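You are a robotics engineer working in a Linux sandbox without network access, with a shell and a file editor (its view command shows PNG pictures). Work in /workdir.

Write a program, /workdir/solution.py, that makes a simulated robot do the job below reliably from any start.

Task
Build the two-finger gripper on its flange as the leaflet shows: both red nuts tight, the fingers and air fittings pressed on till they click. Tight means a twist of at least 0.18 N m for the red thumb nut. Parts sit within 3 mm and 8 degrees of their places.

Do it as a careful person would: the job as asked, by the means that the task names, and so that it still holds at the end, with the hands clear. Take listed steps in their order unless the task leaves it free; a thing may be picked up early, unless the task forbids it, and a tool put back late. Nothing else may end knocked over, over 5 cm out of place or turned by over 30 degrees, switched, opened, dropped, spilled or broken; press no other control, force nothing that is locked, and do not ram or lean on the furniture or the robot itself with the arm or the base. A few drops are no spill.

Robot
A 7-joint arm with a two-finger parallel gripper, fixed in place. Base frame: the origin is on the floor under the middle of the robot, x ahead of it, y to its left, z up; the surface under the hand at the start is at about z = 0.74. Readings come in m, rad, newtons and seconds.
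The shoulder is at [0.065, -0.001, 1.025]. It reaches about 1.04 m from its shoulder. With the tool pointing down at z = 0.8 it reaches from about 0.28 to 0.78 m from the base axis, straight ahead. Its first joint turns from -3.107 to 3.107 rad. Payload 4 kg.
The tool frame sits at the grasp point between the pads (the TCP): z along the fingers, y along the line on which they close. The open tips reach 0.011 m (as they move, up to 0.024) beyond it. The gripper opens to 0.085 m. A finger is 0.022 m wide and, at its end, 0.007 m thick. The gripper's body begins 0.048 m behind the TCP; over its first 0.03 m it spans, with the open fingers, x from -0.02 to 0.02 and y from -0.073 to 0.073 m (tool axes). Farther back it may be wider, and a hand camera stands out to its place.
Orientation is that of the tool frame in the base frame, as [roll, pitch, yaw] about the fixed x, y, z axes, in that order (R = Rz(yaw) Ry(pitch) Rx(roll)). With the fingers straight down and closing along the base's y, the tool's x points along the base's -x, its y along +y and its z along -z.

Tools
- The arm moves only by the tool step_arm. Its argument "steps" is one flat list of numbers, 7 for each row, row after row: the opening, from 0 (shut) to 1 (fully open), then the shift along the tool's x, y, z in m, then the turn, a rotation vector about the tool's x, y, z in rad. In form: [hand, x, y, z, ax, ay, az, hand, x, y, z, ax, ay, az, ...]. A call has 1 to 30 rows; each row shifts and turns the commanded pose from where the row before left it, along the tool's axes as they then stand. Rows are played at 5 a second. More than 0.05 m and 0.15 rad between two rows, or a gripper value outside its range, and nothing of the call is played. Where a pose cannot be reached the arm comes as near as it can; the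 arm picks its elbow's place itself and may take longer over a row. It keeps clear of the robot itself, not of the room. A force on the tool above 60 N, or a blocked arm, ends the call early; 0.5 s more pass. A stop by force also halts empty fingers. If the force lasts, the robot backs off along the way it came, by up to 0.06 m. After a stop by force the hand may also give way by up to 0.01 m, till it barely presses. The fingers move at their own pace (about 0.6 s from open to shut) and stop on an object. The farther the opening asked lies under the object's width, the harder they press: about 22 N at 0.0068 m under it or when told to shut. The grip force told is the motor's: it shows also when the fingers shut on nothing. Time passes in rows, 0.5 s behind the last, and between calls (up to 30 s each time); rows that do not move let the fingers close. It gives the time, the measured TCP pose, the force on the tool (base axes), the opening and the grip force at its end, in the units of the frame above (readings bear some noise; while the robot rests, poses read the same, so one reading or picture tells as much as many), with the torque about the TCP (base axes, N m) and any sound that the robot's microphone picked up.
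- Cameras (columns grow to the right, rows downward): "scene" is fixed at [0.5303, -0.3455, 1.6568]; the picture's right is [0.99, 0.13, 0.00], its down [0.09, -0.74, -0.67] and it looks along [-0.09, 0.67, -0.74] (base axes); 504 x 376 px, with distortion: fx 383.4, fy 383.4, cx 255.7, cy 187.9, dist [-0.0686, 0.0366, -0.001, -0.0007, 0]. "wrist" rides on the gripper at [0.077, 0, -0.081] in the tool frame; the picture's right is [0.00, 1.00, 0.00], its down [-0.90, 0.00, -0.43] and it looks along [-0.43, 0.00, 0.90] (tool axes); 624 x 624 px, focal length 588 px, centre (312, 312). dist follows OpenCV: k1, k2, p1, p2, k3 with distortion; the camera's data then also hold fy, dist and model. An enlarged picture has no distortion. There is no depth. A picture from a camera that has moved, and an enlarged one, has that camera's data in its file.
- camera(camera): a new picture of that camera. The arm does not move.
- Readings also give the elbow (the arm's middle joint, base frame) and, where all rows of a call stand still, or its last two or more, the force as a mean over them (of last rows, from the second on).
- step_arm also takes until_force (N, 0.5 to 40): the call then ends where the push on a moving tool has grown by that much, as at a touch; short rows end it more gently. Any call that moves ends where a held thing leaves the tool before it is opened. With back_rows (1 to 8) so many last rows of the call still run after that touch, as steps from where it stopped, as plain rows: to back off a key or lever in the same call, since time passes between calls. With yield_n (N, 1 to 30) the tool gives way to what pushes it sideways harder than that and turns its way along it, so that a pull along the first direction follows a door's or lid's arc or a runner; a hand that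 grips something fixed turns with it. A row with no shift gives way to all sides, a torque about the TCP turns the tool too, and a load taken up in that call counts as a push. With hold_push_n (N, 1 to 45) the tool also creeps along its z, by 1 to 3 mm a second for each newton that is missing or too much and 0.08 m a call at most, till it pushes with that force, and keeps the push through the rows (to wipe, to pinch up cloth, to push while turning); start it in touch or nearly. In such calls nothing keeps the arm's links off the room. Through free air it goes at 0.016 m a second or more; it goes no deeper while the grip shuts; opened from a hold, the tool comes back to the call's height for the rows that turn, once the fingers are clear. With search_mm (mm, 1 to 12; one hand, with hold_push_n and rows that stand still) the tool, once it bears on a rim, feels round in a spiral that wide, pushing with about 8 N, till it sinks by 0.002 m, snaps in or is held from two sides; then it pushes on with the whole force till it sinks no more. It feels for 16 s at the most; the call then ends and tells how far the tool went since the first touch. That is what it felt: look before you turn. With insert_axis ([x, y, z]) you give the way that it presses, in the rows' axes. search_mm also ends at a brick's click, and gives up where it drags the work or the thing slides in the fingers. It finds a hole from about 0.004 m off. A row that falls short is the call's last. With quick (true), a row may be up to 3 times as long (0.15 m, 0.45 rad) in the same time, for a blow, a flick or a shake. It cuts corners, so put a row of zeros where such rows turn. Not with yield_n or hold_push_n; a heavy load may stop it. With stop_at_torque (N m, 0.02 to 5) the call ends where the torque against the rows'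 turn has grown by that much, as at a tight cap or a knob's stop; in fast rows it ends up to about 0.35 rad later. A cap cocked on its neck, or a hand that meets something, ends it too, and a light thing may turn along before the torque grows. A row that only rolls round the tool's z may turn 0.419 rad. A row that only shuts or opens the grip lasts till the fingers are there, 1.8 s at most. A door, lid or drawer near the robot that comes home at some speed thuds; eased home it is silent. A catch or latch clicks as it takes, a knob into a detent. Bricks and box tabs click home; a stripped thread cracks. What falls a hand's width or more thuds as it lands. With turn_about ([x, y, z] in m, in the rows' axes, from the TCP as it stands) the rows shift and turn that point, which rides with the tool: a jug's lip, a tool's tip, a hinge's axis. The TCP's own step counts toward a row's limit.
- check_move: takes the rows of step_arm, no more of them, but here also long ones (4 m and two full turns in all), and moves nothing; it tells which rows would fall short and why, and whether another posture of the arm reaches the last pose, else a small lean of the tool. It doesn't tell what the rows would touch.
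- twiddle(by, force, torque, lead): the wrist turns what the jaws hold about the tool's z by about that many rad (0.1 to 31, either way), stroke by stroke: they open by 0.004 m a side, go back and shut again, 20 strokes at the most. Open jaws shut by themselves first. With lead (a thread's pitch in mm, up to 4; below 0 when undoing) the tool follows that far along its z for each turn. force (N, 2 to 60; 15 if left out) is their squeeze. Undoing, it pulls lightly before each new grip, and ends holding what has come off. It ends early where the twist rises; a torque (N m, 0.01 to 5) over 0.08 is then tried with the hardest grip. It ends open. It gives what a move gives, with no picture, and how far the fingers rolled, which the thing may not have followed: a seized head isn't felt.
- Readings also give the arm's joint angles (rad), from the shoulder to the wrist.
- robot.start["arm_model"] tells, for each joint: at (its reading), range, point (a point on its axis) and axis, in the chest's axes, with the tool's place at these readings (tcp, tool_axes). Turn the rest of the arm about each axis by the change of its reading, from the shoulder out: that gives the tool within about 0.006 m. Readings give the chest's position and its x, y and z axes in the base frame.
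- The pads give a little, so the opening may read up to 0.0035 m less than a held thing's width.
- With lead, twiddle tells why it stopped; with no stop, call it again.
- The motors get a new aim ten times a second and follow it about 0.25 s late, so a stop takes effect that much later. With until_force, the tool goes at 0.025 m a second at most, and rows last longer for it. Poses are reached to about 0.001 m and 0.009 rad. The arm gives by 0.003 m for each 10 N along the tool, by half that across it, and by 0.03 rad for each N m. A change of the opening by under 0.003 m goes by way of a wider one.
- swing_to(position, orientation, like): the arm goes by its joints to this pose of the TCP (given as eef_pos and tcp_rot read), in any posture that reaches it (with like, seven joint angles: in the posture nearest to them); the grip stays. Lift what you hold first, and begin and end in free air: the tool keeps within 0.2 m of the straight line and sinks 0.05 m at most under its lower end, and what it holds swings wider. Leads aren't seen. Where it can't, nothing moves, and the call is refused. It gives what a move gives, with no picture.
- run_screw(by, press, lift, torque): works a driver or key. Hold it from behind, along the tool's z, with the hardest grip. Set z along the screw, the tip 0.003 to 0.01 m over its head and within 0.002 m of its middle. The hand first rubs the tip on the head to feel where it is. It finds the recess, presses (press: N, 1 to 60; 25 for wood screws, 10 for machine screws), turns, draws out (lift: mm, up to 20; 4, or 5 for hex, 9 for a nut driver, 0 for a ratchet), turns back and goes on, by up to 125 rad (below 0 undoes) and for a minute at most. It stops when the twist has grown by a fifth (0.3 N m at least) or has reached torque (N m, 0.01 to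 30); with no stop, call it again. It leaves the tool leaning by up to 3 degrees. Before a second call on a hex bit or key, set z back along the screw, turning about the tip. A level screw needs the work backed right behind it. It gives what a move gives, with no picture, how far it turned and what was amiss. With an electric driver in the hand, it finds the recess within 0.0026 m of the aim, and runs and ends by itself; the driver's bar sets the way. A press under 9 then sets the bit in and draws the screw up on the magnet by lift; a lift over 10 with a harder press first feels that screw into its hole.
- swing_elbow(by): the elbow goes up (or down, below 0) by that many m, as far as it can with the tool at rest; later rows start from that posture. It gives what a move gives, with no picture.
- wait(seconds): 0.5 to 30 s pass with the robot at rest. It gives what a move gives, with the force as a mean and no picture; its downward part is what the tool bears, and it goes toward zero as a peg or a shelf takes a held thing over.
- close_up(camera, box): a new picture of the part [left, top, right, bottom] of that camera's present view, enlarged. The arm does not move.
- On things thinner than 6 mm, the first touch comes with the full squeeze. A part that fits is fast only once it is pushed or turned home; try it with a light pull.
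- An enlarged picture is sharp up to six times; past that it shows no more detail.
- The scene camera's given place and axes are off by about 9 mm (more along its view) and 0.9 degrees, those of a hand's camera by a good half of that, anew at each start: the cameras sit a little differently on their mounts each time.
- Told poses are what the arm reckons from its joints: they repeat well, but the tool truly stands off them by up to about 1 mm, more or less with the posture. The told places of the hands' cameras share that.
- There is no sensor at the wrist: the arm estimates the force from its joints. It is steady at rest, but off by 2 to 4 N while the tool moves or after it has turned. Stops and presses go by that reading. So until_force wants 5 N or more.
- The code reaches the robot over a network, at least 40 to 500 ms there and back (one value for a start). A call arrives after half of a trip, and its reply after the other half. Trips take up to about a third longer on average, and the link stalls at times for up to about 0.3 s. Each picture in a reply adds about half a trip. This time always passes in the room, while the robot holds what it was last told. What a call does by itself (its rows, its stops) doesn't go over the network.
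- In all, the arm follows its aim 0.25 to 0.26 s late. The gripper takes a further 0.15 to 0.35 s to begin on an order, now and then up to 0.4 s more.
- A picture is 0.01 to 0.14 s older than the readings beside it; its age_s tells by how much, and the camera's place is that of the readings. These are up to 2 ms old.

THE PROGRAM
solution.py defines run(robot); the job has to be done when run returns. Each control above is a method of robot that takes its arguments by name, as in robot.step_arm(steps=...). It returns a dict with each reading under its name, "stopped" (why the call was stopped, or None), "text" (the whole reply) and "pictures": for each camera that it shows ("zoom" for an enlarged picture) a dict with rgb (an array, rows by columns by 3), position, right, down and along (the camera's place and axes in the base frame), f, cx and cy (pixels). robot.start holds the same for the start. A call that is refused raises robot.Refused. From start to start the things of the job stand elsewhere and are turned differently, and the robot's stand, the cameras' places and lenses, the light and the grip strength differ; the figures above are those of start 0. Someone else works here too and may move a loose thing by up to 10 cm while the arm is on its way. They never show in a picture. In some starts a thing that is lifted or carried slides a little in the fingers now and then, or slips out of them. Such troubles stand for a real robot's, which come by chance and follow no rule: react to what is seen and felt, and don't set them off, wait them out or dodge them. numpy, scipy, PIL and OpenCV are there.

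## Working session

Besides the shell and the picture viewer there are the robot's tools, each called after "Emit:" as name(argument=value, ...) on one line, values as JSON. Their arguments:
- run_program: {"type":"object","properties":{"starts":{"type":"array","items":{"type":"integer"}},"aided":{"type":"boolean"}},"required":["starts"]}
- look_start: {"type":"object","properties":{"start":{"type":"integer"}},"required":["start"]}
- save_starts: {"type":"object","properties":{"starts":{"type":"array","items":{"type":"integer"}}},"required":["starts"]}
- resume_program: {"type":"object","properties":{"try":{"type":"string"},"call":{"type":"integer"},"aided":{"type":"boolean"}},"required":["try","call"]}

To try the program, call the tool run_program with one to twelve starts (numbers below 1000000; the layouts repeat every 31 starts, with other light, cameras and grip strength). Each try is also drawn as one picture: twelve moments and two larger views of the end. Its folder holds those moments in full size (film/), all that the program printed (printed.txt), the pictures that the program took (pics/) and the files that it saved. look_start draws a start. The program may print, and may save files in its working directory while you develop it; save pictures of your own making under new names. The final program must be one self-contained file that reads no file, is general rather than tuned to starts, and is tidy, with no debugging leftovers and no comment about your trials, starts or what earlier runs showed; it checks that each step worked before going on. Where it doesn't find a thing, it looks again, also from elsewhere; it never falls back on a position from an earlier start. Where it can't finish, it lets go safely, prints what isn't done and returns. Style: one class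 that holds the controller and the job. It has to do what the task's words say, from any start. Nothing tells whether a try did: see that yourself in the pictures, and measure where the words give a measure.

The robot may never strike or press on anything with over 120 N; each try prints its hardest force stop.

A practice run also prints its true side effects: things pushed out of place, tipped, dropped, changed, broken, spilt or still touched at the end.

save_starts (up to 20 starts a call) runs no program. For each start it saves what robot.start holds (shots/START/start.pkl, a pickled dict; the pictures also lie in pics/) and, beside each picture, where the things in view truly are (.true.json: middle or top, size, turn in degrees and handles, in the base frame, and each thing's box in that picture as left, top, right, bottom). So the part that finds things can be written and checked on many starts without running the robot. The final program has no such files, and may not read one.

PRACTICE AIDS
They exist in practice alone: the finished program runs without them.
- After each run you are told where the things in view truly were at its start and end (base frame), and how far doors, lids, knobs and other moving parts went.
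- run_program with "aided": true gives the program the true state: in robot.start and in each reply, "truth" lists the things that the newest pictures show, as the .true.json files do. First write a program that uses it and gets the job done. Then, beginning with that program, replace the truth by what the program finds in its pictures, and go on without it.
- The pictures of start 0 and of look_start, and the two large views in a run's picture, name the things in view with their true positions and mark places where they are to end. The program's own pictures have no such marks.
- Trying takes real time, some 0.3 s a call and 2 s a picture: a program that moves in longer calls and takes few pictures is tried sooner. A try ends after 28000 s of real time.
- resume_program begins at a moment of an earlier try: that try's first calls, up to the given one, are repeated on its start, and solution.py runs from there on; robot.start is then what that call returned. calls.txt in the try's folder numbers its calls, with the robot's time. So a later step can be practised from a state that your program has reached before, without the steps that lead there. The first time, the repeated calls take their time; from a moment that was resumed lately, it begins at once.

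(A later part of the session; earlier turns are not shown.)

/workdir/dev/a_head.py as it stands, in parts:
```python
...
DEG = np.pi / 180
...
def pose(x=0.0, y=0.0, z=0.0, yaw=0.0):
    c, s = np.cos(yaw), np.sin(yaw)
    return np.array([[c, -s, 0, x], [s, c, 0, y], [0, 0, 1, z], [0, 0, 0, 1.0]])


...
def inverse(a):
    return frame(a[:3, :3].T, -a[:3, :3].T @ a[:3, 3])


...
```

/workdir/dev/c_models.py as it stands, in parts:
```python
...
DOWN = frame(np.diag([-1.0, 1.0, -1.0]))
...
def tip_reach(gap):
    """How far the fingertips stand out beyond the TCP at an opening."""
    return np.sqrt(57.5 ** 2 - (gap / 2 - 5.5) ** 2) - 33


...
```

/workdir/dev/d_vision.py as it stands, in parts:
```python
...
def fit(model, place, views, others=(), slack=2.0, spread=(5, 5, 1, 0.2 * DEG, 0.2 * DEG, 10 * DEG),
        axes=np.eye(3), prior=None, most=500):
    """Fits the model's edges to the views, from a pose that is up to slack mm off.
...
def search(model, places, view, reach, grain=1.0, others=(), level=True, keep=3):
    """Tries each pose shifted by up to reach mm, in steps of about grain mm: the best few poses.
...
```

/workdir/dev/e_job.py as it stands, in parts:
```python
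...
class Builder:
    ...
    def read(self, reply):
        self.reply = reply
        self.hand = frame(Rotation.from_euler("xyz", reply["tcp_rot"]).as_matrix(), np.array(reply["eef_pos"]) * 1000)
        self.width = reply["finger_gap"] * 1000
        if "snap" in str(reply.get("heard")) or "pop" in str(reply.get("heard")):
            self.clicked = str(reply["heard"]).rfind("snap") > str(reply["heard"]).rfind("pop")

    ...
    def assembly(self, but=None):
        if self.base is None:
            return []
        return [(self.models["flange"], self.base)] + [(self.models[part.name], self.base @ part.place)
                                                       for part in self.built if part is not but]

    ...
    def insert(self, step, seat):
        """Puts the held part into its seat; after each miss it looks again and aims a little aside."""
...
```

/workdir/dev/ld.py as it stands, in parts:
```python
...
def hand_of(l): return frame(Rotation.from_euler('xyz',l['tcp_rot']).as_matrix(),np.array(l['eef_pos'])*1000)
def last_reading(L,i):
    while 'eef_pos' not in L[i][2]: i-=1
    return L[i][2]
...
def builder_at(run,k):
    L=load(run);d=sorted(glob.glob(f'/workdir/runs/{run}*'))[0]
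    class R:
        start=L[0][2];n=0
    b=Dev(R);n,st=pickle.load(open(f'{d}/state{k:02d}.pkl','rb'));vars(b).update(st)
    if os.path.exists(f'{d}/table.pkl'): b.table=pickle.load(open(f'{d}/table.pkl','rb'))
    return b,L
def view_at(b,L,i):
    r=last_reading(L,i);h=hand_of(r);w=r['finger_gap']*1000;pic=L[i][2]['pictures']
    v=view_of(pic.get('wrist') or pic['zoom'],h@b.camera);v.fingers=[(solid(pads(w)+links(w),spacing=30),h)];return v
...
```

```bash
cd /workdir/runs; grep -h "built fitting" 03*/dev.txt 02*/dev.txt | awk '{print}' | python3 -c "
import sys,re
import numpy as np
v=[]
for l in sys.stdin:
    m=re.findall(r'\[([^\]]*)\]',l)
    if len(m)>=2:
        a=[float(x) for x in m[-1].split()]; s=float(re.search(r'score (\S+)',l).group(1)); v.append((s,a[2]))
v=np.array(v);print(len(v));print(np.sort(np.abs(v[v[:,0]>0.6,1]))[-25:])
"; grep -h "held fitting\|slid fitting" 03*/dev.txt | awk '{print $3,$5}' | sort -k2 | head -30
```

```text
155
[ 0.5  0.5  0.5  0.5  0.8  2.1  3.1  6.5  9.3 13.6 13.6 13.7 13.7 13.8
 14.  14.2 14.3 14.5 14.6 14.8 15.  15.1 15.9 16.  16.4]
fitting: 0.57
fitting: 0.72
fitting: 0.73
fitting: 0.74
fitting: 0.74
fitting: 0.74
fitting: 0.78
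fitting: 0.78
fitting: 0.83
fitting: 0.83
fitting: 0.84
fitting: 0.84
fitting: 0.85
fitting: 0.85
fitting: 0.85
fitting: 0.85
fitting: 0.85
fitting: 0.85
fitting: 0.85
fitting: 0.85
fitting: 0.85
fitting: 0.86
fitting: 0.86
fitting: 0.86
fitting: 0.87
fitting: 0.87
fitting: 0.87
fitting: 0.87
fitting: 0.87
fitting: 0.87grep: 02*/dev.txt: No such file or directory
```

```bash
cd /workdir/runs; python3 - <<'E'
import glob,re
for f in sorted(glob.glob('03*/dev.txt')):
    L=open(f).read().split('\n')
    for i,l in enumerate(L):
        if 'built fitting' in l:
            m=re.findall(r'\[([^\]]*)\]',l);a=[float(x) for x in m[-1].split()];s=float(re.search(r'score (\S+)',l).group(1))
            if s>0.6 and abs(a[2])>2:
                print(f)
                for k in L[max(0,i-12):i+1]:
                    if re.search('PLAN|picked|held|slid|INSERT|built',k): print('   ',k[:170])
E
```

```text
031_start31/dev.txt
    #433 built nut: score 0.83 n 414 d [-0.32 -0.21  0.25] [ 0.1  0.  -0. ]
    #434 built nut: score 0.79 n 432 d [-0.03 -0.07 -0.18] [ 0.3 -0.1 -0. ]
    #435 built finger: score 0.91 n 620 d [ 0.01 -0.31 -0.64] [ 0.7  0.5 -0. ]
    #436 built finger: score 0.89 n 682 d [ 0.   -0.47  0.1 ] [0.3 0.  0. ]
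    #437 built tip: score 1.00 n 440 d [-0.08 -0.27  0.06] [-0.2  0.3 -0.1]
    #438 built tip: score 1.00 n 438 d [-0.   -0.28 -0.09] [-0.1  0.2 -0.1]
    #439 built fitting: score 0.76 n 568 d [ 0.06  0.15 -0.43] [ 0.3 -0.  -3.1]
032_start42/dev.txt
    #769 PLAN fitting t 1546.4 at [668. 209. 740.] up 1.00 cost 0.1/18.3 gap 25.5 pt (0, 0, 15.5) lean 0/0 roll 16/2 
    #776 picked gap 14.1 force 30.1
    #781 held fitting: score 0.72 n 672 d [ 0.16 -0.    0.04] [-0.4 -0.3 -0.5]
    #783 INSERT fitting aside spiral height 5.93 clicked False shift [0. 0.] off [ 0.07 -0.49] F [0.0, 0.4, 0.4]
    #784   t 1568.5 heard snap stop stopped in row 2: it sank and bears again, or is held from two sides; the commanded pose is now the measured one gap 14.1 at [571. 310. 80
    #784 INSERT fitting aside [0. 0.] height -0.57 clicked True shift [0. 0.] off [ 0.09 -0.56] F [0.7, 0.7, 1.1]
    #789 built fitting: score 0.95 n 654 d [ 0.01 -0.27 -0.11] [ 0.   0.1 13.8]
032_start42/dev.txt
    #769 PLAN fitting t 1546.4 at [668. 209. 740.] up 1.00 cost 0.1/18.3 gap 25.5 pt (0, 0, 15.5) lean 0/0 roll 16/2 
    #776 picked gap 14.1 force 30.1
    #781 held fitting: score 0.72 n 672 d [ 0.16 -0.    0.04] [-0.4 -0.3 -0.5]
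    #783 INSERT fitting aside spiral height 5.93 clicked False shift [0. 0.] off [ 0.07 -0.49] F [0.0, 0.4, 0.4]
    #784   t 1568.5 heard snap stop stopped in row 2: it sank and bears again, or is held from two sides; the commanded pose is now the measured one gap 14.1 at [571. 310. 80
    #784 INSERT fitting aside [0. 0.] height -0.57 clicked True shift [0. 0.] off [ 0.09 -0.56] F [0.7, 0.7, 1.1]
    #789 built fitting: score 0.95 n 654 d [ 0.01 -0.27 -0.11] [ 0.   0.1 13.8]
    #793 built fitting: score 0.93 n 428 d [ 0.   -0.4  -0.09] [-0.2  0.4 13.7]
032_start42/dev.txt
    #776 picked gap 14.1 force 30.1
    #781 held fitting: score 0.72 n 672 d [ 0.16 -0.    0.04] [-0.4 -0.3 -0.5]
    #783 INSERT fitting aside spiral height 5.93 clicked False shift [0. 0.] off [ 0.07 -0.49] F [0.0, 0.4, 0.4]
    #784   t 1568.5 heard snap stop stopped in row 2: it sank and bears again, or is held from two sides; the commanded pose is now the measured one gap 14.1 at [571. 310. 80
    #784 INSERT fitting aside [0. 0.] height -0.57 clicked True shift [0. 0.] off [ 0.09 -0.56] F [0.7, 0.7, 1.1]
    #789 built fitting: score 0.95 n 654 d [ 0.01 -0.27 -0.11] [ 0.   0.1 13.8]
    #793 built fitting: score 0.93 n 428 d [ 0.   -0.4  -0.09] [-0.2  0.4 13.7]
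    #797 built fitting: score 0.89 n 474 d [-0.09 -0.39 -0.08] [ 0.1 -0.3 13.6]
032_start42/dev.txt
    #781 held fitting: score 0.72 n 672 d [ 0.16 -0.    0.04] [-0.4 -0.3 -0.5]
    #783 INSERT fitting aside spiral height 5.93 clicked False shift [0. 0.] off [ 0.07 -0.49] F [0.0, 0.4, 0.4]
    #784   t 1568.5 heard snap stop stopped in row 2: it sank and bears again, or is held from two sides; the commanded pose is now the measured one gap 14.1 at [571. 310. 80
    #784 INSERT fitting aside [0. 0.] height -0.57 clicked True shift [0. 0.] off [ 0.09 -0.56] F [0.7, 0.7, 1.1]
    #789 built fitting: score 0.95 n 654 d [ 0.01 -0.27 -0.11] [ 0.   0.1 13.8]
    #793 built fitting: score 0.93 n 428 d [ 0.   -0.4  -0.09] [-0.2  0.4 13.7]
    #797 built fitting: score 0.89 n 474 d [-0.09 -0.39 -0.08] [ 0.1 -0.3 13.6]
    #801 built fitting: score 0.94 n 464 d [-0.18 -0.32 -0.24] [ 0.6  0.1 13.6]
032_start42/dev.txt
    #851 PLAN fitting t 1653.5 at [571. 310. 766.] up 1.00 cost 12.7/31.1 gap 25.5 pt (0, 0, 15.5) lean 0/1 roll 15/2 
    #856 picked gap 15.3 force 29.9
    #861 held fitting: score 0.73 n 676 d [ 0.14  0.   -0.08] [-0.1 -0.4 -0. ]
    #863 INSERT fitting aside [0. 0.] height -0.54 clicked True shift [0. 0.] off [-0.55  0.08] F [0.6, -0.2, 0.2]
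    #868 built fitting: score 0.94 n 650 d [ 0.05 -0.24 -0.14] [ 0.1  0.1 16. ]
032_start42/dev.txt
    #851 PLAN fitting t 1653.5 at [571. 310. 766.] up 1.00 cost 12.7/31.1 gap 25.5 pt (0, 0, 15.5) lean 0/1 roll 15/2 
    #856 picked gap 15.3 force 29.9
    #861 held fitting: score 0.73 n 676 d [ 0.14  0.   -0.08] [-0.1 -0.4 -0. ]
    #863 INSERT fitting aside [0. 0.] height -0.54 clicked True shift [0. 0.] off [-0.55  0.08] F [0.6, -0.2, 0.2]
    #868 built fitting: score 0.94 n 650 d [ 0.05 -0.24 -0.14] [ 0.1  0.1 16. ]
    #872 built fitting: score 0.95 n 422 d [ 0.01 -0.43 -0.21] [ 0.1  0.3 15.9]
032_start42/dev.txt
    #851 PLAN fitting t 1653.5 at [571. 310. 766.] up 1.00 cost 12.7/31.1 gap 25.5 pt (0, 0, 15.5) lean 0/1 roll 15/2 
    #856 picked gap 15.3 force 29.9
    #861 held fitting: score 0.73 n 676 d [ 0.14  0.   -0.08] [-0.1 -0.4 -0. ]
    #863 INSERT fitting aside [0. 0.] height -0.54 clicked True shift [0. 0.] off [-0.55  0.08] F [0.6, -0.2, 0.2]
    #868 built fitting: score 0.94 n 650 d [ 0.05 -0.24 -0.14] [ 0.1  0.1 16. ]
    #872 built fitting: score 0.95 n 422 d [ 0.01 -0.43 -0.21] [ 0.1  0.3 15.9]
    #876 built fitting: score 0.88 n 476 d [-0.01 -0.44  0.04] [ 0.  -0.4 13.7]
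032_start42/dev.txt
    #861 held fitting: score 0.73 n 676 d [ 0.14  0.   -0.08] [-0.1 -0.4 -0. ]
    #863 INSERT fitting aside [0. 0.] height -0.54 clicked True shift [0. 0.] off [-0.55  0.08] F [0.6, -0.2, 0.2]
    #868 built fitting: score 0.94 n 650 d [ 0.05 -0.24 -0.14] [ 0.1  0.1 16. ]
    #872 built fitting: score 0.95 n 422 d [ 0.01 -0.43 -0.21] [ 0.1  0.3 15.9]
    #876 built fitting: score 0.88 n 476 d [-0.01 -0.44  0.04] [ 0.  -0.4 13.7]
    #880 built fitting: score 0.92 n 472 d [-0.11 -0.4   0.02] [ 0.8  0.1 14.3]
032_start42/dev.txt
    #930 PLAN fitting t 1761.0 at [571. 310. 766.] up 1.00 cost 14.3/32.7 gap 25.5 pt (0, 0, 15.5) lean 0/1 roll 17/2 
    #935 picked gap 15.3 force 29.5
    #940 held fitting: score 0.74 n 684 d [-0.05  0.   -0.28] [0.  1.3 0. ]
    #942 INSERT fitting aside spiral height 5.82 clicked False shift [0. 0.] off [-0.42  0.36] F [-0.6, -1.1, 0.4]
    #943   t 1782.7 heard snap stop stopped in row 2: it sank and bears again, or is held from two sides; the commanded pose is now the measured one gap 14.1 at [571. 310. 80
    #943 INSERT fitting aside [0. 0.] height -1.39 clicked True shift [0. 0.] off [-1.1  0. ] F [-0.3, -1.0, 0.2]
    #948 built fitting: score 0.93 n 640 d [ 0.04 -0.28 -0.18] [ 0.2  0.1 15. ]
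032_start42/dev.txt
    #930 PLAN fitting t 1761.0 at [571. 310. 766.] up 1.00 cost 14.3/32.7 gap 25.5 pt (0, 0, 15.5) lean 0/1 roll 17/2 
    #935 picked gap 15.3 force 29.5
    #940 held fitting: score 0.74 n 684 d [-0.05  0.   -0.28] [0.  1.3 0. ]
    #942 INSERT fitting aside spiral height 5.82 clicked False shift [0. 0.] off [-0.42  0.36] F [-0.6, -1.1, 0.4]
    #943   t 1782.7 heard snap stop stopped in row 2: it sank and bears again, or is held from two sides; the commanded pose is now the measured one gap 14.1 at [571. 310. 80
    #943 INSERT fitting aside [0. 0.] height -1.39 clicked True shift [0. 0.] off [-1.1  0. ] F [-0.3, -1.0, 0.2]
    #948 built fitting: score 0.93 n 640 d [ 0.04 -0.28 -0.18] [ 0.2  0.1 15. ]
    #952 built fitting: score 0.93 n 426 d [ 0.03 -0.38 -0.11] [ 0.   0.4 14.8]
032_start42/dev.txt
    #935 picked gap 15.3 force 29.5
    #940 held fitting: score 0.74 n 684 d [-0.05  0.   -0.28] [0.  1.3 0. ]
    #942 INSERT fitting aside spiral height 5.82 clicked False shift [0. 0.] off [-0.42  0.36] F [-0.6, -1.1, 0.4]
    #943   t 1782.7 heard snap stop stopped in row 2: it sank and bears again, or is held from two sides; the commanded pose is now the measured one gap 14.1 at [571. 310. 80
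    #943 INSERT fitting aside [0. 0.] height -1.39 clicked True shift [0. 0.] off [-1.1  0. ] F [-0.3, -1.0, 0.2]
    #948 built fitting: score 0.93 n 640 d [ 0.04 -0.28 -0.18] [ 0.2  0.1 15. ]
    #952 built fitting: score 0.93 n 426 d [ 0.03 -0.38 -0.11] [ 0.   0.4 14.8]
    #956 built fitting: score 0.88 n 446 d [ 0.08 -0.4  -0.15] [ 0.1 -0.4 14.6]
032_start42/dev.txt
    #940 held fitting: score 0.74 n 684 d [-0.05  0.   -0.28] [0.  1.3 0. ]
    #942 INSERT fitting aside spiral height 5.82 clicked False shift [0. 0.] off [-0.42  0.36] F [-0.6, -1.1, 0.4]
    #943   t 1782.7 heard snap stop stopped in row 2: it sank and bears again, or is held from two sides; the commanded pose is now the measured one gap 14.1 at [571. 310. 80
    #943 INSERT fitting aside [0. 0.] height -1.39 clicked True shift [0. 0.] off [-1.1  0. ] F [-0.3, -1.0, 0.2]
    #948 built fitting: score 0.93 n 640 d [ 0.04 -0.28 -0.18] [ 0.2  0.1 15. ]
    #952 built fitting: score 0.93 n 426 d [ 0.03 -0.38 -0.11] [ 0.   0.4 14.8]
    #956 built fitting: score 0.88 n 446 d [ 0.08 -0.4  -0.15] [ 0.1 -0.4 14.6]
    #960 built fitting: score 0.93 n 474 d [-0.06 -0.42 -0.2 ] [ 0.7  0.  14.5]
032_start45/dev.txt
    #832 picked gap 16.1 force 31.3
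    #837 held fitting: score 0.88 n 590 d [-0.15 -0.01  0.09] [-0.1 -0.3  1.1]
    #841 PLAN fitting t 1951.6 at [405. 563. 740.] up 1.00 cost 0.1/16.2 gap 25.5 pt (0, 0, 15.5) lean 0/0 roll 21/19 
    #848 picked gap 13.9 force 31.5
    #853 held fitting: score 0.74 n 514 d [ 1.27 -0.06 -0.16] [-0.1 -1.3 -0.2]
    #855 INSERT fitting aside spiral height 6.27 clicked False shift [0. 0.] off [-0.22 -0.15] F [-0.8, -1.8, 0.0]
    #856   t 1979.4 heard snap stop stopped in row 2: it sank and bears again, or is held from two sides; the commanded pose is now the measured one gap 13.9 at [393. 344. 80
    #856 INSERT fitting aside [0. 0.] height -0.63 clicked True shift [0. 0.] off [-0.62 -0.3 ] F [-0.2, -1.4, 1.5]
    #861 built fitting: score 0.95 n 574 d [-0.09 -0.3  -0.17] [ -0.2  -0.  -16.4]
032_start45/dev.txt
    #841 PLAN fitting t 1951.6 at [405. 563. 740.] up 1.00 cost 0.1/16.2 gap 25.5 pt (0, 0, 15.5) lean 0/0 roll 21/19 
    #848 picked gap 13.9 force 31.5
    #853 held fitting: score 0.74 n 514 d [ 1.27 -0.06 -0.16] [-0.1 -1.3 -0.2]
    #855 INSERT fitting aside spiral height 6.27 clicked False shift [0. 0.] off [-0.22 -0.15] F [-0.8, -1.8, 0.0]
    #856   t 1979.4 heard snap stop stopped in row 2: it sank and bears again, or is held from two sides; the commanded pose is now the measured one gap 13.9 at [393. 344. 80
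    #856 INSERT fitting aside [0. 0.] height -0.63 clicked True shift [0. 0.] off [-0.62 -0.3 ] F [-0.2, -1.4, 1.5]
    #861 built fitting: score 0.95 n 574 d [-0.09 -0.3  -0.17] [ -0.2  -0.  -16.4]
    #865 built fitting: score 0.84 n 510 d [-0.05 -0.14  0.55] [-0.5  0.3 -9.3]
032_start45/dev.txt
    #848 picked gap 13.9 force 31.5
    #853 held fitting: score 0.74 n 514 d [ 1.27 -0.06 -0.16] [-0.1 -1.3 -0.2]
    #855 INSERT fitting aside spiral height 6.27 clicked False shift [0. 0.] off [-0.22 -0.15] F [-0.8, -1.8, 0.0]
    #856   t 1979.4 heard snap stop stopped in row 2: it sank and bears again, or is held from two sides; the commanded pose is now the measured one gap 13.9 at [393. 344. 80
    #856 INSERT fitting aside [0. 0.] height -0.63 clicked True shift [0. 0.] off [-0.62 -0.3 ] F [-0.2, -1.4, 1.5]
    #861 built fitting: score 0.95 n 574 d [-0.09 -0.3  -0.17] [ -0.2  -0.  -16.4]
    #865 built fitting: score 0.84 n 510 d [-0.05 -0.14  0.55] [-0.5  0.3 -9.3]
    #869 built fitting: score 0.78 n 496 d [-0.17 -0.11  0.52] [-0.2 -0.5 -2.1]
032_start45/dev.txt
    #912 built nut: score 0.82 n 214 d [-0.67 -0.19  1.26] [0.9 0.1 0. ]
    #913 built nut: score 0.79 n 424 d [-0.   -0.03 -0.19] [ 0.4  0.1 -0. ]
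    #914 built finger: score 0.92 n 650 d [-0.05 -0.22 -0.26] [0.5 0.4 0.1]
    #915 built finger: score 0.90 n 626 d [-0.32 -0.22  1.35] [ 0.2 -0.   0.4]
    #916 built tip: score 1.00 n 438 d [-0.27 -0.1   0.36] [-0.3  0.1  0.1]
    #917 built tip: score 1.00 n 438 d [-0.23 -0.04  0.36] [0.  0.  0.1]
    #918 built fitting: score 0.94 n 648 d [ 0.18  0.14 -0.63] [  0.2   0.5 -14. ]
032_start45/dev.txt
    #915 built finger: score 0.90 n 626 d [-0.32 -0.22  1.35] [ 0.2 -0.   0.4]
    #916 built tip: score 1.00 n 438 d [-0.27 -0.1   0.36] [-0.3  0.1  0.1]
    #917 built tip: score 1.00 n 438 d [-0.23 -0.04  0.36] [0.  0.  0.1]
    #918 built fitting: score 0.94 n 648 d [ 0.18  0.14 -0.63] [  0.2   0.5 -14. ]
    #919 built fitting: score 0.96 n 468 d [-0.06  0.16  1.33] [ 0.1 -0.1  0. ]
    #920 built sensor: score 0.94 n 448 d [ 0.24  0.25 -0.28] [-0.6  0.4  0. ]
    #924 built fitting: score 0.90 n 464 d [0.24 0.09 0.71] [ 0.1  1.2 -6.5]
032_start45/dev.txt
    #916 built tip: score 1.00 n 438 d [-0.27 -0.1   0.36] [-0.3  0.1  0.1]
    #917 built tip: score 1.00 n 438 d [-0.23 -0.04  0.36] [0.  0.  0.1]
    #918 built fitting: score 0.94 n 648 d [ 0.18  0.14 -0.63] [  0.2   0.5 -14. ]
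    #919 built fitting: score 0.96 n 468 d [-0.06  0.16  1.33] [ 0.1 -0.1  0. ]
    #920 built sensor: score 0.94 n 448 d [ 0.24  0.25 -0.28] [-0.6  0.4  0. ]
    #924 built fitting: score 0.90 n 464 d [0.24 0.09 0.71] [ 0.1  1.2 -6.5]
    #928 built fitting: score 0.93 n 580 d [ 0.15 -0.18 -0.84] [ -0.1   0.4 -14.2]
039_start316/dev.txt
    #340 built fitting: score 0.93 n 556 d [ 0.1  -0.25 -0.4 ] [-0.6  0.1  0.1]
    #340 PLAN fitting t 875.4 at [224. 416. 740.] up 1.00 cost 0.1/9.9 gap 25.5 pt (0, 0, 15.5) lean 0/0 roll -24/-4 
    #347 picked gap 15.8 force 25.5
    #352 held fitting: score 0.78 n 646 d [-0.18 -0.02  0.08] [ 0.2 -0.4 -0.5]
    #354 INSERT fitting aside [0. 0.] height -0.03 clicked True shift [0. 0.] off [ 0.16 -0.17] F [-0.6, -0.8, 6.4]
    #359 built fitting: score 0.95 n 578 d [ 0.28 -0.33 -0.33] [ -0.5   0.1 -15.1]
```

```bash
mkdir -p /tmp/w; cd /tmp/w; cat > fy.py <<'E'
import sys;sys.path.insert(0,'/workdir/dev')
from ld import *
import re
for run in sorted(glob.glob('/workdir/runs/03[129]*')):
    name=os.path.basename(run)
    if not os.path.exists(run+'/state13.pkl'): continue
    lines=open(run+'/dev.txt').read().split('\n')
    ns=[(int(l.split()[0][1:]),l) for l in lines if 'held fitting' in l]
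    if not ns: continue
    b,L=builder_at(name,13)
    m=b.models['fitting']
    for n,l in ns:
        try:
            V=[view_at(b,L,n-1),view_at(b,L,n)]
        except Exception as e: print('skip',e);continue
        r=last_reading(L,n);hand=hand_of(r);w=r['finger_gap']*1000
        axes=hand[:3,:3]
        # nominal upright hold
        place=hand@inverse(pose(0,0,15.5)@pose(0,0,tip_reach(15.5)-5)@DOWN)
        out=[]
        for a in range(-30,30,5):
            f=fit(m,place@pose(yaw=a*DEG),V,b.assembly(),spread=(1.5,0.3,1,0.5*DEG,2*DEG,DEG),axes=axes)
            out.append(round(f.score,2))
        print(name,n,round(w,1),l.split()[4],np.array(out),flush=True)
E
timeout 560 python3 fy.py
```

```text
031_start105 360 16.0 0.87 [0.67 0.68 0.67 0.7  0.75 0.87 0.88 0.87 0.75 0.69 0.66 0.65]
031_start105 379 16.0 0.95 [0.71 0.71 0.7  0.73 0.77 0.93 0.95 0.95 0.78 0.72 0.7  0.7 ]
031_start31 376 15.2 0.78 [0.73 0.76 0.86 0.86 0.79 0.77 0.78 0.77 0.71 0.7  0.72 0.72]
031_start31 398 16.0 0.90 [0.72 0.71 0.71 0.73 0.77 0.89 0.9  0.89 0.78 0.74 0.7  0.73]
031_start35 444 16.0 0.85 [0.63 0.64 0.65 0.7  0.73 0.83 0.85 0.85 0.73 0.68 0.65 0.64]
031_start35 463 14.1 0.88 [0.37 0.33 0.32 0.32 0.32 0.36 0.32 0.32 0.32 0.33 0.34 0.35]
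031_start35 479 16.0 0.87 [0.66 0.66 0.67 0.69 0.74 0.88 0.87 0.87 0.74 0.71 0.67 0.66]
031_start36 441 16.0 0.83 [0.65 0.65 0.68 0.67 0.72 0.82 0.83 0.77 0.72 0.68 0.67 0.63]
031_start36 460 16.0 0.88 [0.68 0.69 0.69 0.71 0.75 0.88 0.87 0.87 0.73 0.71 0.69 0.66]
031_start38 379 16.1 0.92 [0.72 0.73 0.74 0.79 0.83 0.85 0.92 0.9  0.83 0.79 0.74 0.72]
031_start38 398 16.1 0.94 [0.54 0.53 0.53 0.54 0.57 0.61 0.62 0.59 0.58 0.52 0.53 0.52]
031_start38 407 16.1 0.96 [0.6  0.6  0.57 0.61 0.63 0.67 0.68 0.65 0.64 0.6  0.59 0.59]
031_start38 416 16.1 0.96 [0.51 0.52 0.49 0.49 0.49 0.49 0.47 0.48 0.47 0.46 0.52 0.52]
031_start38 425 16.1 0.95 [0.57 0.57 0.56 0.62 0.63 0.62 0.59 0.56 0.55 0.57 0.55 0.57]
031_start38 434 16.1 0.94 [0.55 0.56 0.59 0.61 0.61 0.62 0.64 0.62 0.59 0.59 0.55 0.55]
031_start38 443 16.1 0.95 [0.54 0.53 0.54 0.57 0.59 0.62 0.57 0.58 0.57 0.56 0.53 0.53]
031_start38 452 16.1 0.97 [0.56 0.58 0.56 0.61 0.63 0.63 0.65 0.61 0.57 0.58 0.56 0.57]
031_start38 463 16.1 0.92 [0.4  0.44 0.42 0.42 0.45 0.44 0.44 0.49 0.46 0.43 0.42 0.38]
031_start38 510 16.1 0.91 [0.72 0.74 0.73 0.79 0.79 0.86 0.93 0.91 0.82 0.78 0.74 0.72]
031_start44 369 16.1 0.89 [0.75 0.73 0.73 0.75 0.79 0.89 0.89 0.86 0.77 0.75 0.75 0.74]
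031_start44 392 16.1 0.90 [0.71 0.71 0.7  0.73 0.8  0.91 0.9  0.86 0.77 0.74 0.73 0.71]
031_start46 386 16.0 0.90 [0.67 0.68 0.65 0.69 0.75 0.9  0.91 0.91 0.77 0.71 0.65 0.65]
031_start46 405 16.0 0.92 [0.71 0.7  0.69 0.72 0.77 0.92 0.92 0.92 0.78 0.72 0.69 0.69]
031_start63 377 16.0 0.89 [0.68 0.68 0.68 0.71 0.78 0.88 0.89 0.9  0.76 0.72 0.69 0.68]
031_start63 396 16.0 0.90 [0.7  0.69 0.68 0.71 0.76 0.91 0.91 0.91 0.8  0.74 0.7  0.71]
031_start64 337 16.0 0.89 [0.73 0.72 0.72 0.73 0.77 0.89 0.89 0.89 0.79 0.73 0.71 0.71]
031_start64 356 16.0 0.91 [0.73 0.72 0.71 0.73 0.76 0.9  0.91 0.89 0.79 0.74 0.72 0.72]
031_start68 457 16.0 0.88 [0.79 0.75 0.77 0.77 0.8  0.84 0.89 0.87 0.81 0.78 0.77 0.77]
031_start68 480 16.0 0.91 [0.81 0.73 0.73 0.76 0.81 0.91 0.91 0.89 0.83 0.82 0.78 0.79]
031_start72 336 16.1 0.92 [0.75 0.76 0.77 0.8  0.82 0.9  0.92 0.91 0.84 0.75 0.73 0.75]
031_start72 355 16.1 0.91 [0.71 0.73 0.75 0.76 0.81 0.92 0.91 0.91 0.81 0.77 0.74 0.72]
031_start96 350 16.1 0.88 [0.63 0.63 0.66 0.69 0.74 0.87 0.88 0.88 0.73 0.69 0.65 0.64]
031_start96 369 16.1 0.87 [0.62 0.63 0.64 0.68 0.73 0.87 0.88 0.87 0.72 0.67 0.65 0.63]
032_start32 945 16.0 0.88 [0.78 0.79 0.77 0.79 0.8  0.87 0.88 0.83 0.79 0.77 0.76 0.77]
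032_start32 964 16.0 0.91 [0.74 0.73 0.75 0.77 0.79 0.91 0.91 0.92 0.79 0.79 0.75 0.74]
032_start34 759 16.1 0.90 [0.66 0.68 0.67 0.71 0.75 0.89 0.89 0.89 0.78 0.71 0.69 0.67]
032_start34 778 16.1 0.90 [0.67 0.68 0.69 0.71 0.75 0.9  0.9  0.9  0.78 0.72 0.69 0.67]
032_start39 638 16.1 0.88 [0.69 0.69 0.71 0.73 0.78 0.81 0.88 0.88 0.81 0.75 0.7  0.69]
032_start39 657 16.1 0.90 [0.71 0.7  0.72 0.73 0.78 0.83 0.9  0.89 0.8  0.75 0.72 0.7 ]
032_start42 681 14.1 0.74 [0.53 0.53 0.52 0.53 0.58 0.6  0.61 0.58 0.61 0.56 0.56 0.51]
032_start42 761 15.3 0.88 [0.75 0.78 0.87 0.87 0.79 0.78 0.78 0.77 0.72 0.73 0.74 0.74]
032_start42 781 14.1 0.72 [0.87 0.87 0.75 0.72 0.73 0.7  0.69 0.7  0.72 0.73 0.75 0.86]
032_start42 861 14.1 0.73 [0.87 0.87 0.77 0.75 0.74 0.73 0.72 0.71 0.74 0.73 0.75 0.87]
032_start42 940 14.1 0.74 [0.86 0.86 0.76 0.72 0.74 0.72 0.72 0.71 0.73 0.73 0.76 0.85]
032_start45 837 16.1 0.88 [0.38 0.37 0.37 0.4  0.42 0.44 0.44 0.42 0.41 0.37 0.37 0.37]
032_start45 853 13.9 0.74 [0.85 0.77 0.75 0.74 0.75 0.74 0.76 0.77 0.77 0.75 0.77 0.85]
032_start45 881 16.1 0.90 [0.7  0.7  0.7  0.72 0.75 0.9  0.9  0.9  0.79 0.7  0.7  0.7 ]
032_start66 810 28.8 0.87 [0.16 0.16 0.16 0.16 0.17 0.19 0.2  0.18 0.18 0.16 0.19 0.19]
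032_start66 826 14.0 0.91 [0.36 0.35 0.36 0.36 0.36 0.37 0.33 0.38 0.36 0.34 0.36 0.38]
032_start66 842 16.0 0.89 [0.74 0.74 0.73 0.79 0.81 0.89 0.9  0.9  0.8  0.76 0.74 0.73]
032_start66 864 14.4 0.57 [0.36 0.34 0.35 0.37 0.32 0.34 0.33 0.37 0.37 0.39 0.37 0.39]
032_start66 885 16.0 0.95 [0.76 0.76 0.76 0.77 0.81 0.96 0.96 0.96 0.8  0.78 0.75 0.76]
039_start316 333 15.8 0.89 [0.75 0.75 0.73 0.75 0.81 0.87 0.9  0.83 0.77 0.73 0.73 0.74]
039_start316 352 15.5 0.78 [0.72 0.72 0.84 0.83 0.84 0.77 0.77 0.74 0.73 0.69 0.69 0.72]
039_start318 337 16.1 0.89 [0.68 0.69 0.73 0.73 0.79 0.9  0.9  0.81 0.78 0.74 0.71 0.69]
039_start318 356 16.1 0.89 [0.68 0.69 0.72 0.73 0.76 0.9  0.89 0.89 0.78 0.74 0.71 0.69]
039_start320 368 16.1 0.85 [0.62 0.63 0.62 0.66 0.74 0.84 0.85 0.85 0.72 0.68 0.64 0.62]
039_start320 388 16.1 0.87 [0.67 0.68 0.67 0.71 0.77 0.88 0.88 0.88 0.74 0.72 0.69 0.68]
039_start322 337 16.0 0.84 [0.67 0.64 0.65 0.69 0.72 0.83 0.84 0.79 0.7  0.67 0.68 0.66]
039_start322 357 16.0 0.92 [0.7  0.7  0.68 0.72 0.78 0.91 0.92 0.92 0.78 0.73 0.7  0.71]
039_start343 350 16.0 0.86 [0.71 0.7  0.68 0.71 0.79 0.85 0.88 0.81 0.77 0.72 0.7  0.7 ]
039_start343 369 16.0 0.88 [0.68 0.67 0.69 0.71 0.76 0.86 0.88 0.82 0.75 0.73 0.69 0.7 ]
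039_start375 365 16.0 0.85 [0.68 0.67 0.68 0.69 0.71 0.79 0.83 0.84 0.75 0.68 0.67 0.68]
039_start375 385 16.0 0.83 [0.67 0.66 0.66 0.67 0.69 0.81 0.82 0.82 0.72 0.67 0.66 0.67]
039_start376 332 15.9 0.88 [0.68 0.69 0.69 0.7  0.76 0.88 0.88 0.85 0.77 0.71 0.71 0.7 ]
039_start376 351 14.1 0.86 [0.46 0.33 0.34 0.31 0.6  0.37 0.33 0.43 0.32 0.55 0.34 0.35]
039_start376 367 15.9 0.90 [0.69 0.69 0.69 0.7  0.76 0.9  0.9  0.88 0.75 0.72 0.7  0.71]
039_start383 422 16.0 0.91 [0.38 0.38 0.36 0.37 0.42 0.44 0.47 0.46 0.42 0.37 0.36 0.38]
039_start383 438 16.0 0.87 [0.67 0.65 0.65 0.69 0.74 0.86 0.87 0.85 0.73 0.69 0.65 0.64]
039_start383 501 14.0 0.91 [0.33 0.29 0.31 0.35 0.38 0.37 0.34 0.34 0.37 0.38 0.32 0.32]
039_start383 517 16.0 0.87 [0.65 0.65 0.65 0.69 0.74 0.89 0.89 0.89 0.76 0.68 0.65 0.65]
039_start411 341 16.0 0.89 [0.72 0.71 0.72 0.75 0.79 0.89 0.91 0.9  0.79 0.75 0.71 0.72]
039_start411 361 16.0 0.89 [0.7  0.69 0.7  0.74 0.78 0.9  0.9  0.9  0.79 0.74 0.71 0.69]
039_start435 342 16.0 0.88 [0.68 0.67 0.68 0.71 0.75 0.88 0.88 0.88 0.77 0.71 0.68 0.67]
039_start435 361 16.0 0.85 [0.67 0.67 0.69 0.7  0.72 0.87 0.87 0.87 0.76 0.69 0.68 0.67]
039_start440 413 15.9 0.90 [0.8  0.8  0.78 0.79 0.81 0.88 0.91 0.9  0.8  0.78 0.77 0.81]
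039_start440 436 15.9 0.91 [0.74 0.73 0.72 0.72 0.84 0.92 0.92 0.85 0.8  0.76 0.75 0.75]
039_start449 397 16.0 0.89 [0.73 0.7  0.73 0.74 0.79 0.86 0.89 0.84 0.8  0.75 0.72 0.71]
039_start449 416 16.0 0.89 [0.71 0.67 0.69 0.75 0.76 0.88 0.9  0.89 0.76 0.72 0.69 0.68]
```

```bash
cd /workdir/dev; cp e_job.py e_job_v7.py; cat ed.py; cat a_head.py b_solid.py; sed -n 1,60p d_vision.py
```

```text
def sub(path,a,b,n=1):
    s=open(path).read();assert s.count(a)>=1,(path,a);open(path,'w').write(s.replace(a,b) if n==0 else s.replace(a,b,n))
def between(path,a,b,new):
    s=open(path).read();i=s.index(a);j=s.index(b,i) if b else len(s);open(path,'w').write(s[:i]+new+s[j:])
J='/workdir/dev/e_job.py';F='/workdir/dev/d2_find.py'
"""Builds the two-finger gripper on its flange, in the order of the leaflet.

Every thing is a small solid model whose edges are fitted to pictures of the
wrist camera. Lengths are in mm, angles in rad, poses are 4 x 4 matrices.
"""
from contextlib import suppress
from itertools import product, takewhile
from types import SimpleNamespace as Record

import cv2
import numpy as np
from scipy import ndimage
from scipy.spatial import ConvexHull
from scipy.spatial.transform import Rotation

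DEG = np.pi / 180
UP = np.array([0.0, 0.0, 1.0])
TABLE = 740.0


# ------------------------------------------------------------------ poses

def pose(x=0.0, y=0.0, z=0.0, yaw=0.0):
    c, s = np.cos(yaw), np.sin(yaw)
    return np.array([[c, -s, 0, x], [s, c, 0, y], [0, 0, 1, z], [0, 0, 0, 1.0]])


def frame(axes, origin=(0, 0, 0)):
    out = np.eye(4)
    out[:3, :3], out[:3, 3] = axes, origin
    return out


def turn(vector):
    return frame(Rotation.from_rotvec(vector).as_matrix())


def turn_between(a, b):
    """The rotation vector that takes pose a to pose b, in the axes both are given in."""
    return Rotation.from_matrix(b[:3, :3] @ a[:3, :3].T).as_rotvec()


def angle_between(a, b):
    return np.linalg.norm(turn_between(a, b))


def inverse(a):
    return frame(a[:3, :3].T, -a[:3, :3].T @ a[:3, 3])


def apply(a, points):
    return np.asarray(points, float) @ a[:3, :3].T + a[:3, 3]


def yaw_of(a):
    return np.arctan2(a[1, 0], a[0, 0])


def wrap(angle, period=2 * np.pi):
    return (angle + period / 2) % period - period / 2


def unit(v):
    return v / np.maximum(np.linalg.norm(v, axis=-1, keepdims=True), 1e-9)


def raised(place, by):
    return pose(z=by) @ place


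def blend(a, b, share):
    return frame(turn(share * turn_between(a, b))[:3, :3] @ a[:3, :3], a[:3, 3] + share * (b[:3, 3] - a[:3, 3]))


def turned_about(place, point, vector):
    return pose(*point) @ turn(vector) @ pose(*-np.asarray(point)) @ place


def azimuth(point):
    return np.arctan2(point[1], point[0])


# ----------------------------------------------------------- solid models

def disc(diameter, x=0.0, y=0.0, sides=32):
    a = np.arange(sides) * 2 * np.pi / sides
    radius = diameter / 2 * (1 + 3.3 / sides ** 2 if sides > 6 else 1)
    return np.c_[x + radius * np.cos(a), y + radius * np.sin(a)]


def plate(x0, x1, y0, y1, radius=0.0):
    corners = [(x1 - radius, y1 - radius), (x0 + radius, y1 - radius),
               (x0 + radius, y0 + radius), (x1 - radius, y0 + radius)]
    if not radius:
        return np.array(corners, float)
    arc = np.linspace(0, np.pi / 2, 6)
    return np.vstack([np.c_[x + radius * np.cos(arc + i * np.pi / 2), y + radius * np.sin(arc + i * np.pi / 2)]
                      for i, (x, y) in enumerate(corners)])


def inset(outline, by):
    side = unit(np.roll(outline, -1, 0) - outline)[:, ::-1] * [-1, 1]
    before = np.roll(side, 1, 0)
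    return outline + by * (side + before) / (1 + (side * before).sum(1, keepdims=True))


def prism(outline, z0, z1, colour=None, foot=0.0, head=0.0, at=np.eye(4)):
    """Convex pieces over an outline, chamfered by foot and head. Without a colour it is a cavity."""
    levels = [(foot, z0)] * bool(foot) + [(0, z0 + foot), (0, z1 - head)] + [(head, z1)] * bool(head)
    rings = [apply(at, np.c_[inset(outline, by), np.full(len(outline), z)]) for by, z in levels]
    return [(low, high, colour) for low, high in zip(rings, rings[1:])]


def solid(pieces, spacing=0.7):
    """Prepares pieces (later ones override earlier ones) for ray casting, and samples their edges."""
    planes, first, edges = [], [], []
    for low, high, _ in pieces:
        low_next, high_next = np.roll(low, -1, 0), np.roll(high, -1, 0)
        sides = unit(np.cross(low_next - low, high - low))
        axis = unit(np.cross(low[1] - low[0], low[2] - low[1]))
        first.append(sum(map(len, planes)))
        normals = np.vstack([sides, axis, -axis])
        planes.append(np.c_[normals, (normals * np.vstack([low, high[0], low[0]])).sum(1)])
        edges += [np.stack([low, low_next, sides, sides], 1), np.stack([high, high_next, sides, sides], 1),
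                  np.stack([low, high, sides, np.roll(sides, 1, 0)], 1)]
        edges[-3][:, 3], edges[-2][:, 3] = -axis, axis
    edges = np.vstack(edges)
    corners = np.vstack([np.vstack(p[:2]) for p in pieces if p[2]])
    model = Record(planes=np.vstack(planes).astype("f4"), first=np.array(first),
                   colours=np.array([p[2] or "" for p in pieces] + [""]),
                   hull=corners[ConvexHull(corners).vertices], middle=(corners.min(0) + corners.max(0)) / 2)
    model.radius = np.linalg.norm(model.hull - model.middle, axis=1).max()
    length = np.linalg.norm(edges[:, 1] - edges[:, 0], axis=1)
    count = np.ceil(length / spacing).astype(int)
    which = np.repeat(np.arange(len(edges)), count)
    share = np.concatenate([(np.arange(n) + 0.5) / n for n in count])
    start, end, face_a, face_b = edges[which].transpose(1, 0, 2)
    points, along = start + share[:, None] * (end - start), unit(end - start)
    smooth = (face_a * face_b).sum(1) > 0.9

    # An edge is real unless the material all round it is flat and of one colour.
    a = (np.arange(12) + 0.5) * np.pi / 6
    across = np.cross(along, face_a)
    circle = points[:, None] + 0.08 * (np.cos(a)[:, None] * face_a[:, None] + np.sin(a)[:, None] * across[:, None])
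    around = np.vstack([colour_at(model, part) for part in np.array_split(circle, len(circle) // 500 + 1)])
    filled = (around != "").sum(1)
    changes = (around != np.roll(around, 1, 1)).sum(1)
    real = (filled > 0) & (filled < 12) & ((filled != 6) | (changes > 2) | smooth)
    keep = np.random.default_rng(0).permutation(np.flatnonzero(real & ~smooth))
    model.sharp = Record(points=points[keep], along=along[keep])
    keep = np.random.default_rng(0).permutation(np.flatnonzero(real & smooth))
    model.round = Record(points=points[keep], along=along[keep], face_a=face_a[keep], face_b=face_b[keep])
    (x0, y0, _), (x1, y1, _) = corners.min(0), corners.max(0)
    rays = unit(np.mgrid[x0:x1:6 * spacing, y0:y1:6 * spacing, -2000:-1999].reshape(3, -1).T)
    tops = 2000 * UP + rays * np.minimum(cast(model, pose(), 2000 * UP, rays)[0], 1e4)[:, None]
    scatter = np.random.default_rng(0).uniform(corners.min(0), corners.max(0), (5000, 3))
    model.inner = scatter[colour_at(model, scatter) != ""]
    model.dots = np.vstack([model.sharp.points[::4], model.round.points[::12], tops[tops[:, 2] > -100]])
    return model


def last_piece(inside):
    """The index of the last true entry along the last axis, or -1."""
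    return (inside * np.arange(1, inside.shape[-1] + 1, dtype="i1")).max(-1) - 1


def colour_at(model, points):
    height = points.astype("f4") @ model.planes[:, :3].T - model.planes[:, 3]
    return model.colours[last_piece(np.maximum.reduceat(height, model.first, axis=-1) < 0)]


def cast(model, place, eye, rays):
    """Distance and colour of the first material that unit rays from eye meet."""
    eye, rays = apply(inverse(place), eye), rays @ place[:3, :3]
    distance, colour = np.full(len(rays), np.inf), np.full(len(rays), "", model.colours.dtype)
    near = np.flatnonzero(np.linalg.norm(np.cross(rays, model.middle - eye), axis=1) < model.radius)
    if len(near):
        slope = rays[near].astype("f4") @ model.planes[:, :3].T + np.float32(1e-9)
        reach = (model.planes[:, 3] - model.planes[:, :3] @ eye.astype("f4")) / slope
        enter = np.maximum.reduceat(np.where(slope < 0, reach, 0), model.first, axis=1)
        leave = np.minimum.reduceat(np.where(slope > 0, reach, 1e6), model.first, axis=1)
        material = model.colours != ""
        trial = np.where(material[:-1], enter, leave) + 0.01
        piece = last_piece((enter[:, None] < trial[..., None]) & (trial[..., None] < leave[:, None]))
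        trial[~material[piece]] = np.inf
        rows, best = np.arange(len(near)), trial.argmin(1)
        distance[near] = trial[rows, best]
        colour[near] = np.where(np.isfinite(distance[near]), model.colours[piece[rows, best]], "")
    return distance, colour


# ---------------------------------------------------------------- pictures

FIXED = 3e-5  # the spread of a coordinate that a fit may not change


def told_camera(picture):
    axes = Rotation.from_matrix(np.c_[picture["right"], picture["down"], picture["along"]]).as_matrix()
    return frame(axes, np.array(picture["position"]) * 1000)


def view_of(picture, camera):
    """A picture with its camera's pose. fingers may hide things in it; searches skip the ignored pixels."""
    return Record(rgb=np.ascontiguousarray(picture["rgb"]), f=picture["f"], camera=camera, cache={},
                  centre=np.array([picture["cx"], picture["cy"]]) - 0.5, fingers=[], ignored=None)


def project(view, points):
    local = apply(inverse(view.camera), points)
    return view.f * local[..., :2] / np.maximum(local[..., 2:], 1.0) + view.centre


def rays_of(view, pixels):
    flat = (np.asarray(pixels, float) - view.centre) / view.f
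    return unit(np.concatenate([flat, np.ones_like(flat[..., :1])], -1) @ view.camera[:3, :3].T)


def on_plane(view, pixels, z):
    rays, eye = rays_of(view, pixels), view.camera[:3, 3]
    return eye + rays * (z - eye[2]) / np.minimum(rays[..., 2:], -0.05)


def within(view, pixels, margin=0):
    return ((pixels >= margin) & (pixels <= np.array(view.rgb.shape[1::-1]) - 1 - margin)).all(-1)


def blurred(view, sigma):
    return cv2.GaussianBlur(view.rgb.astype("f4"), (0, 0), sigma)


def sample(image, pixels):
    pixels = pixels.astype("f4")
    return cv2.remap(image, pixels[..., 0], pixels[..., 1], cv2.INTER_LINEAR, borderMode=cv2.BORDER_REPLICATE)


def seen_edges(model, place, view, others=(), most=500, tolerance=0.25):
    """Edge points and directions of a model (in its own axes) that the view shows."""
    eye = view.camera[:3, 3]
    sight = model.round.points - apply(inverse(place), eye)
    rim = (sight * model.round.face_a).sum(1) * (sight * model.round.face_b).sum(1) < 0
    points = np.vstack([model.sharp.points, model.round.points[rim]])
    along = np.vstack([model.sharp.along, model.round.along[rim]])
    world = apply(place, points)
    rays = unit(world - eye)
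    slanted = np.linalg.norm(np.cross(along @ place[:3, :3].T, rays), axis=1) > 0.25
    keep = np.flatnonzero(within(view, project(view, world), 3) & slanted)
    keep = keep[np.unique(np.linspace(0, len(keep) - 1, min(len(keep), 2 * most)).astype(int))]
    for body, at in [(model, place), *view.fingers, *others]:
        free = cast(body, at, eye, rays[keep])[0] > np.linalg.norm(world[keep] - eye, axis=1) - tolerance
        keep = keep[free]
    return points[keep], along[keep]
```

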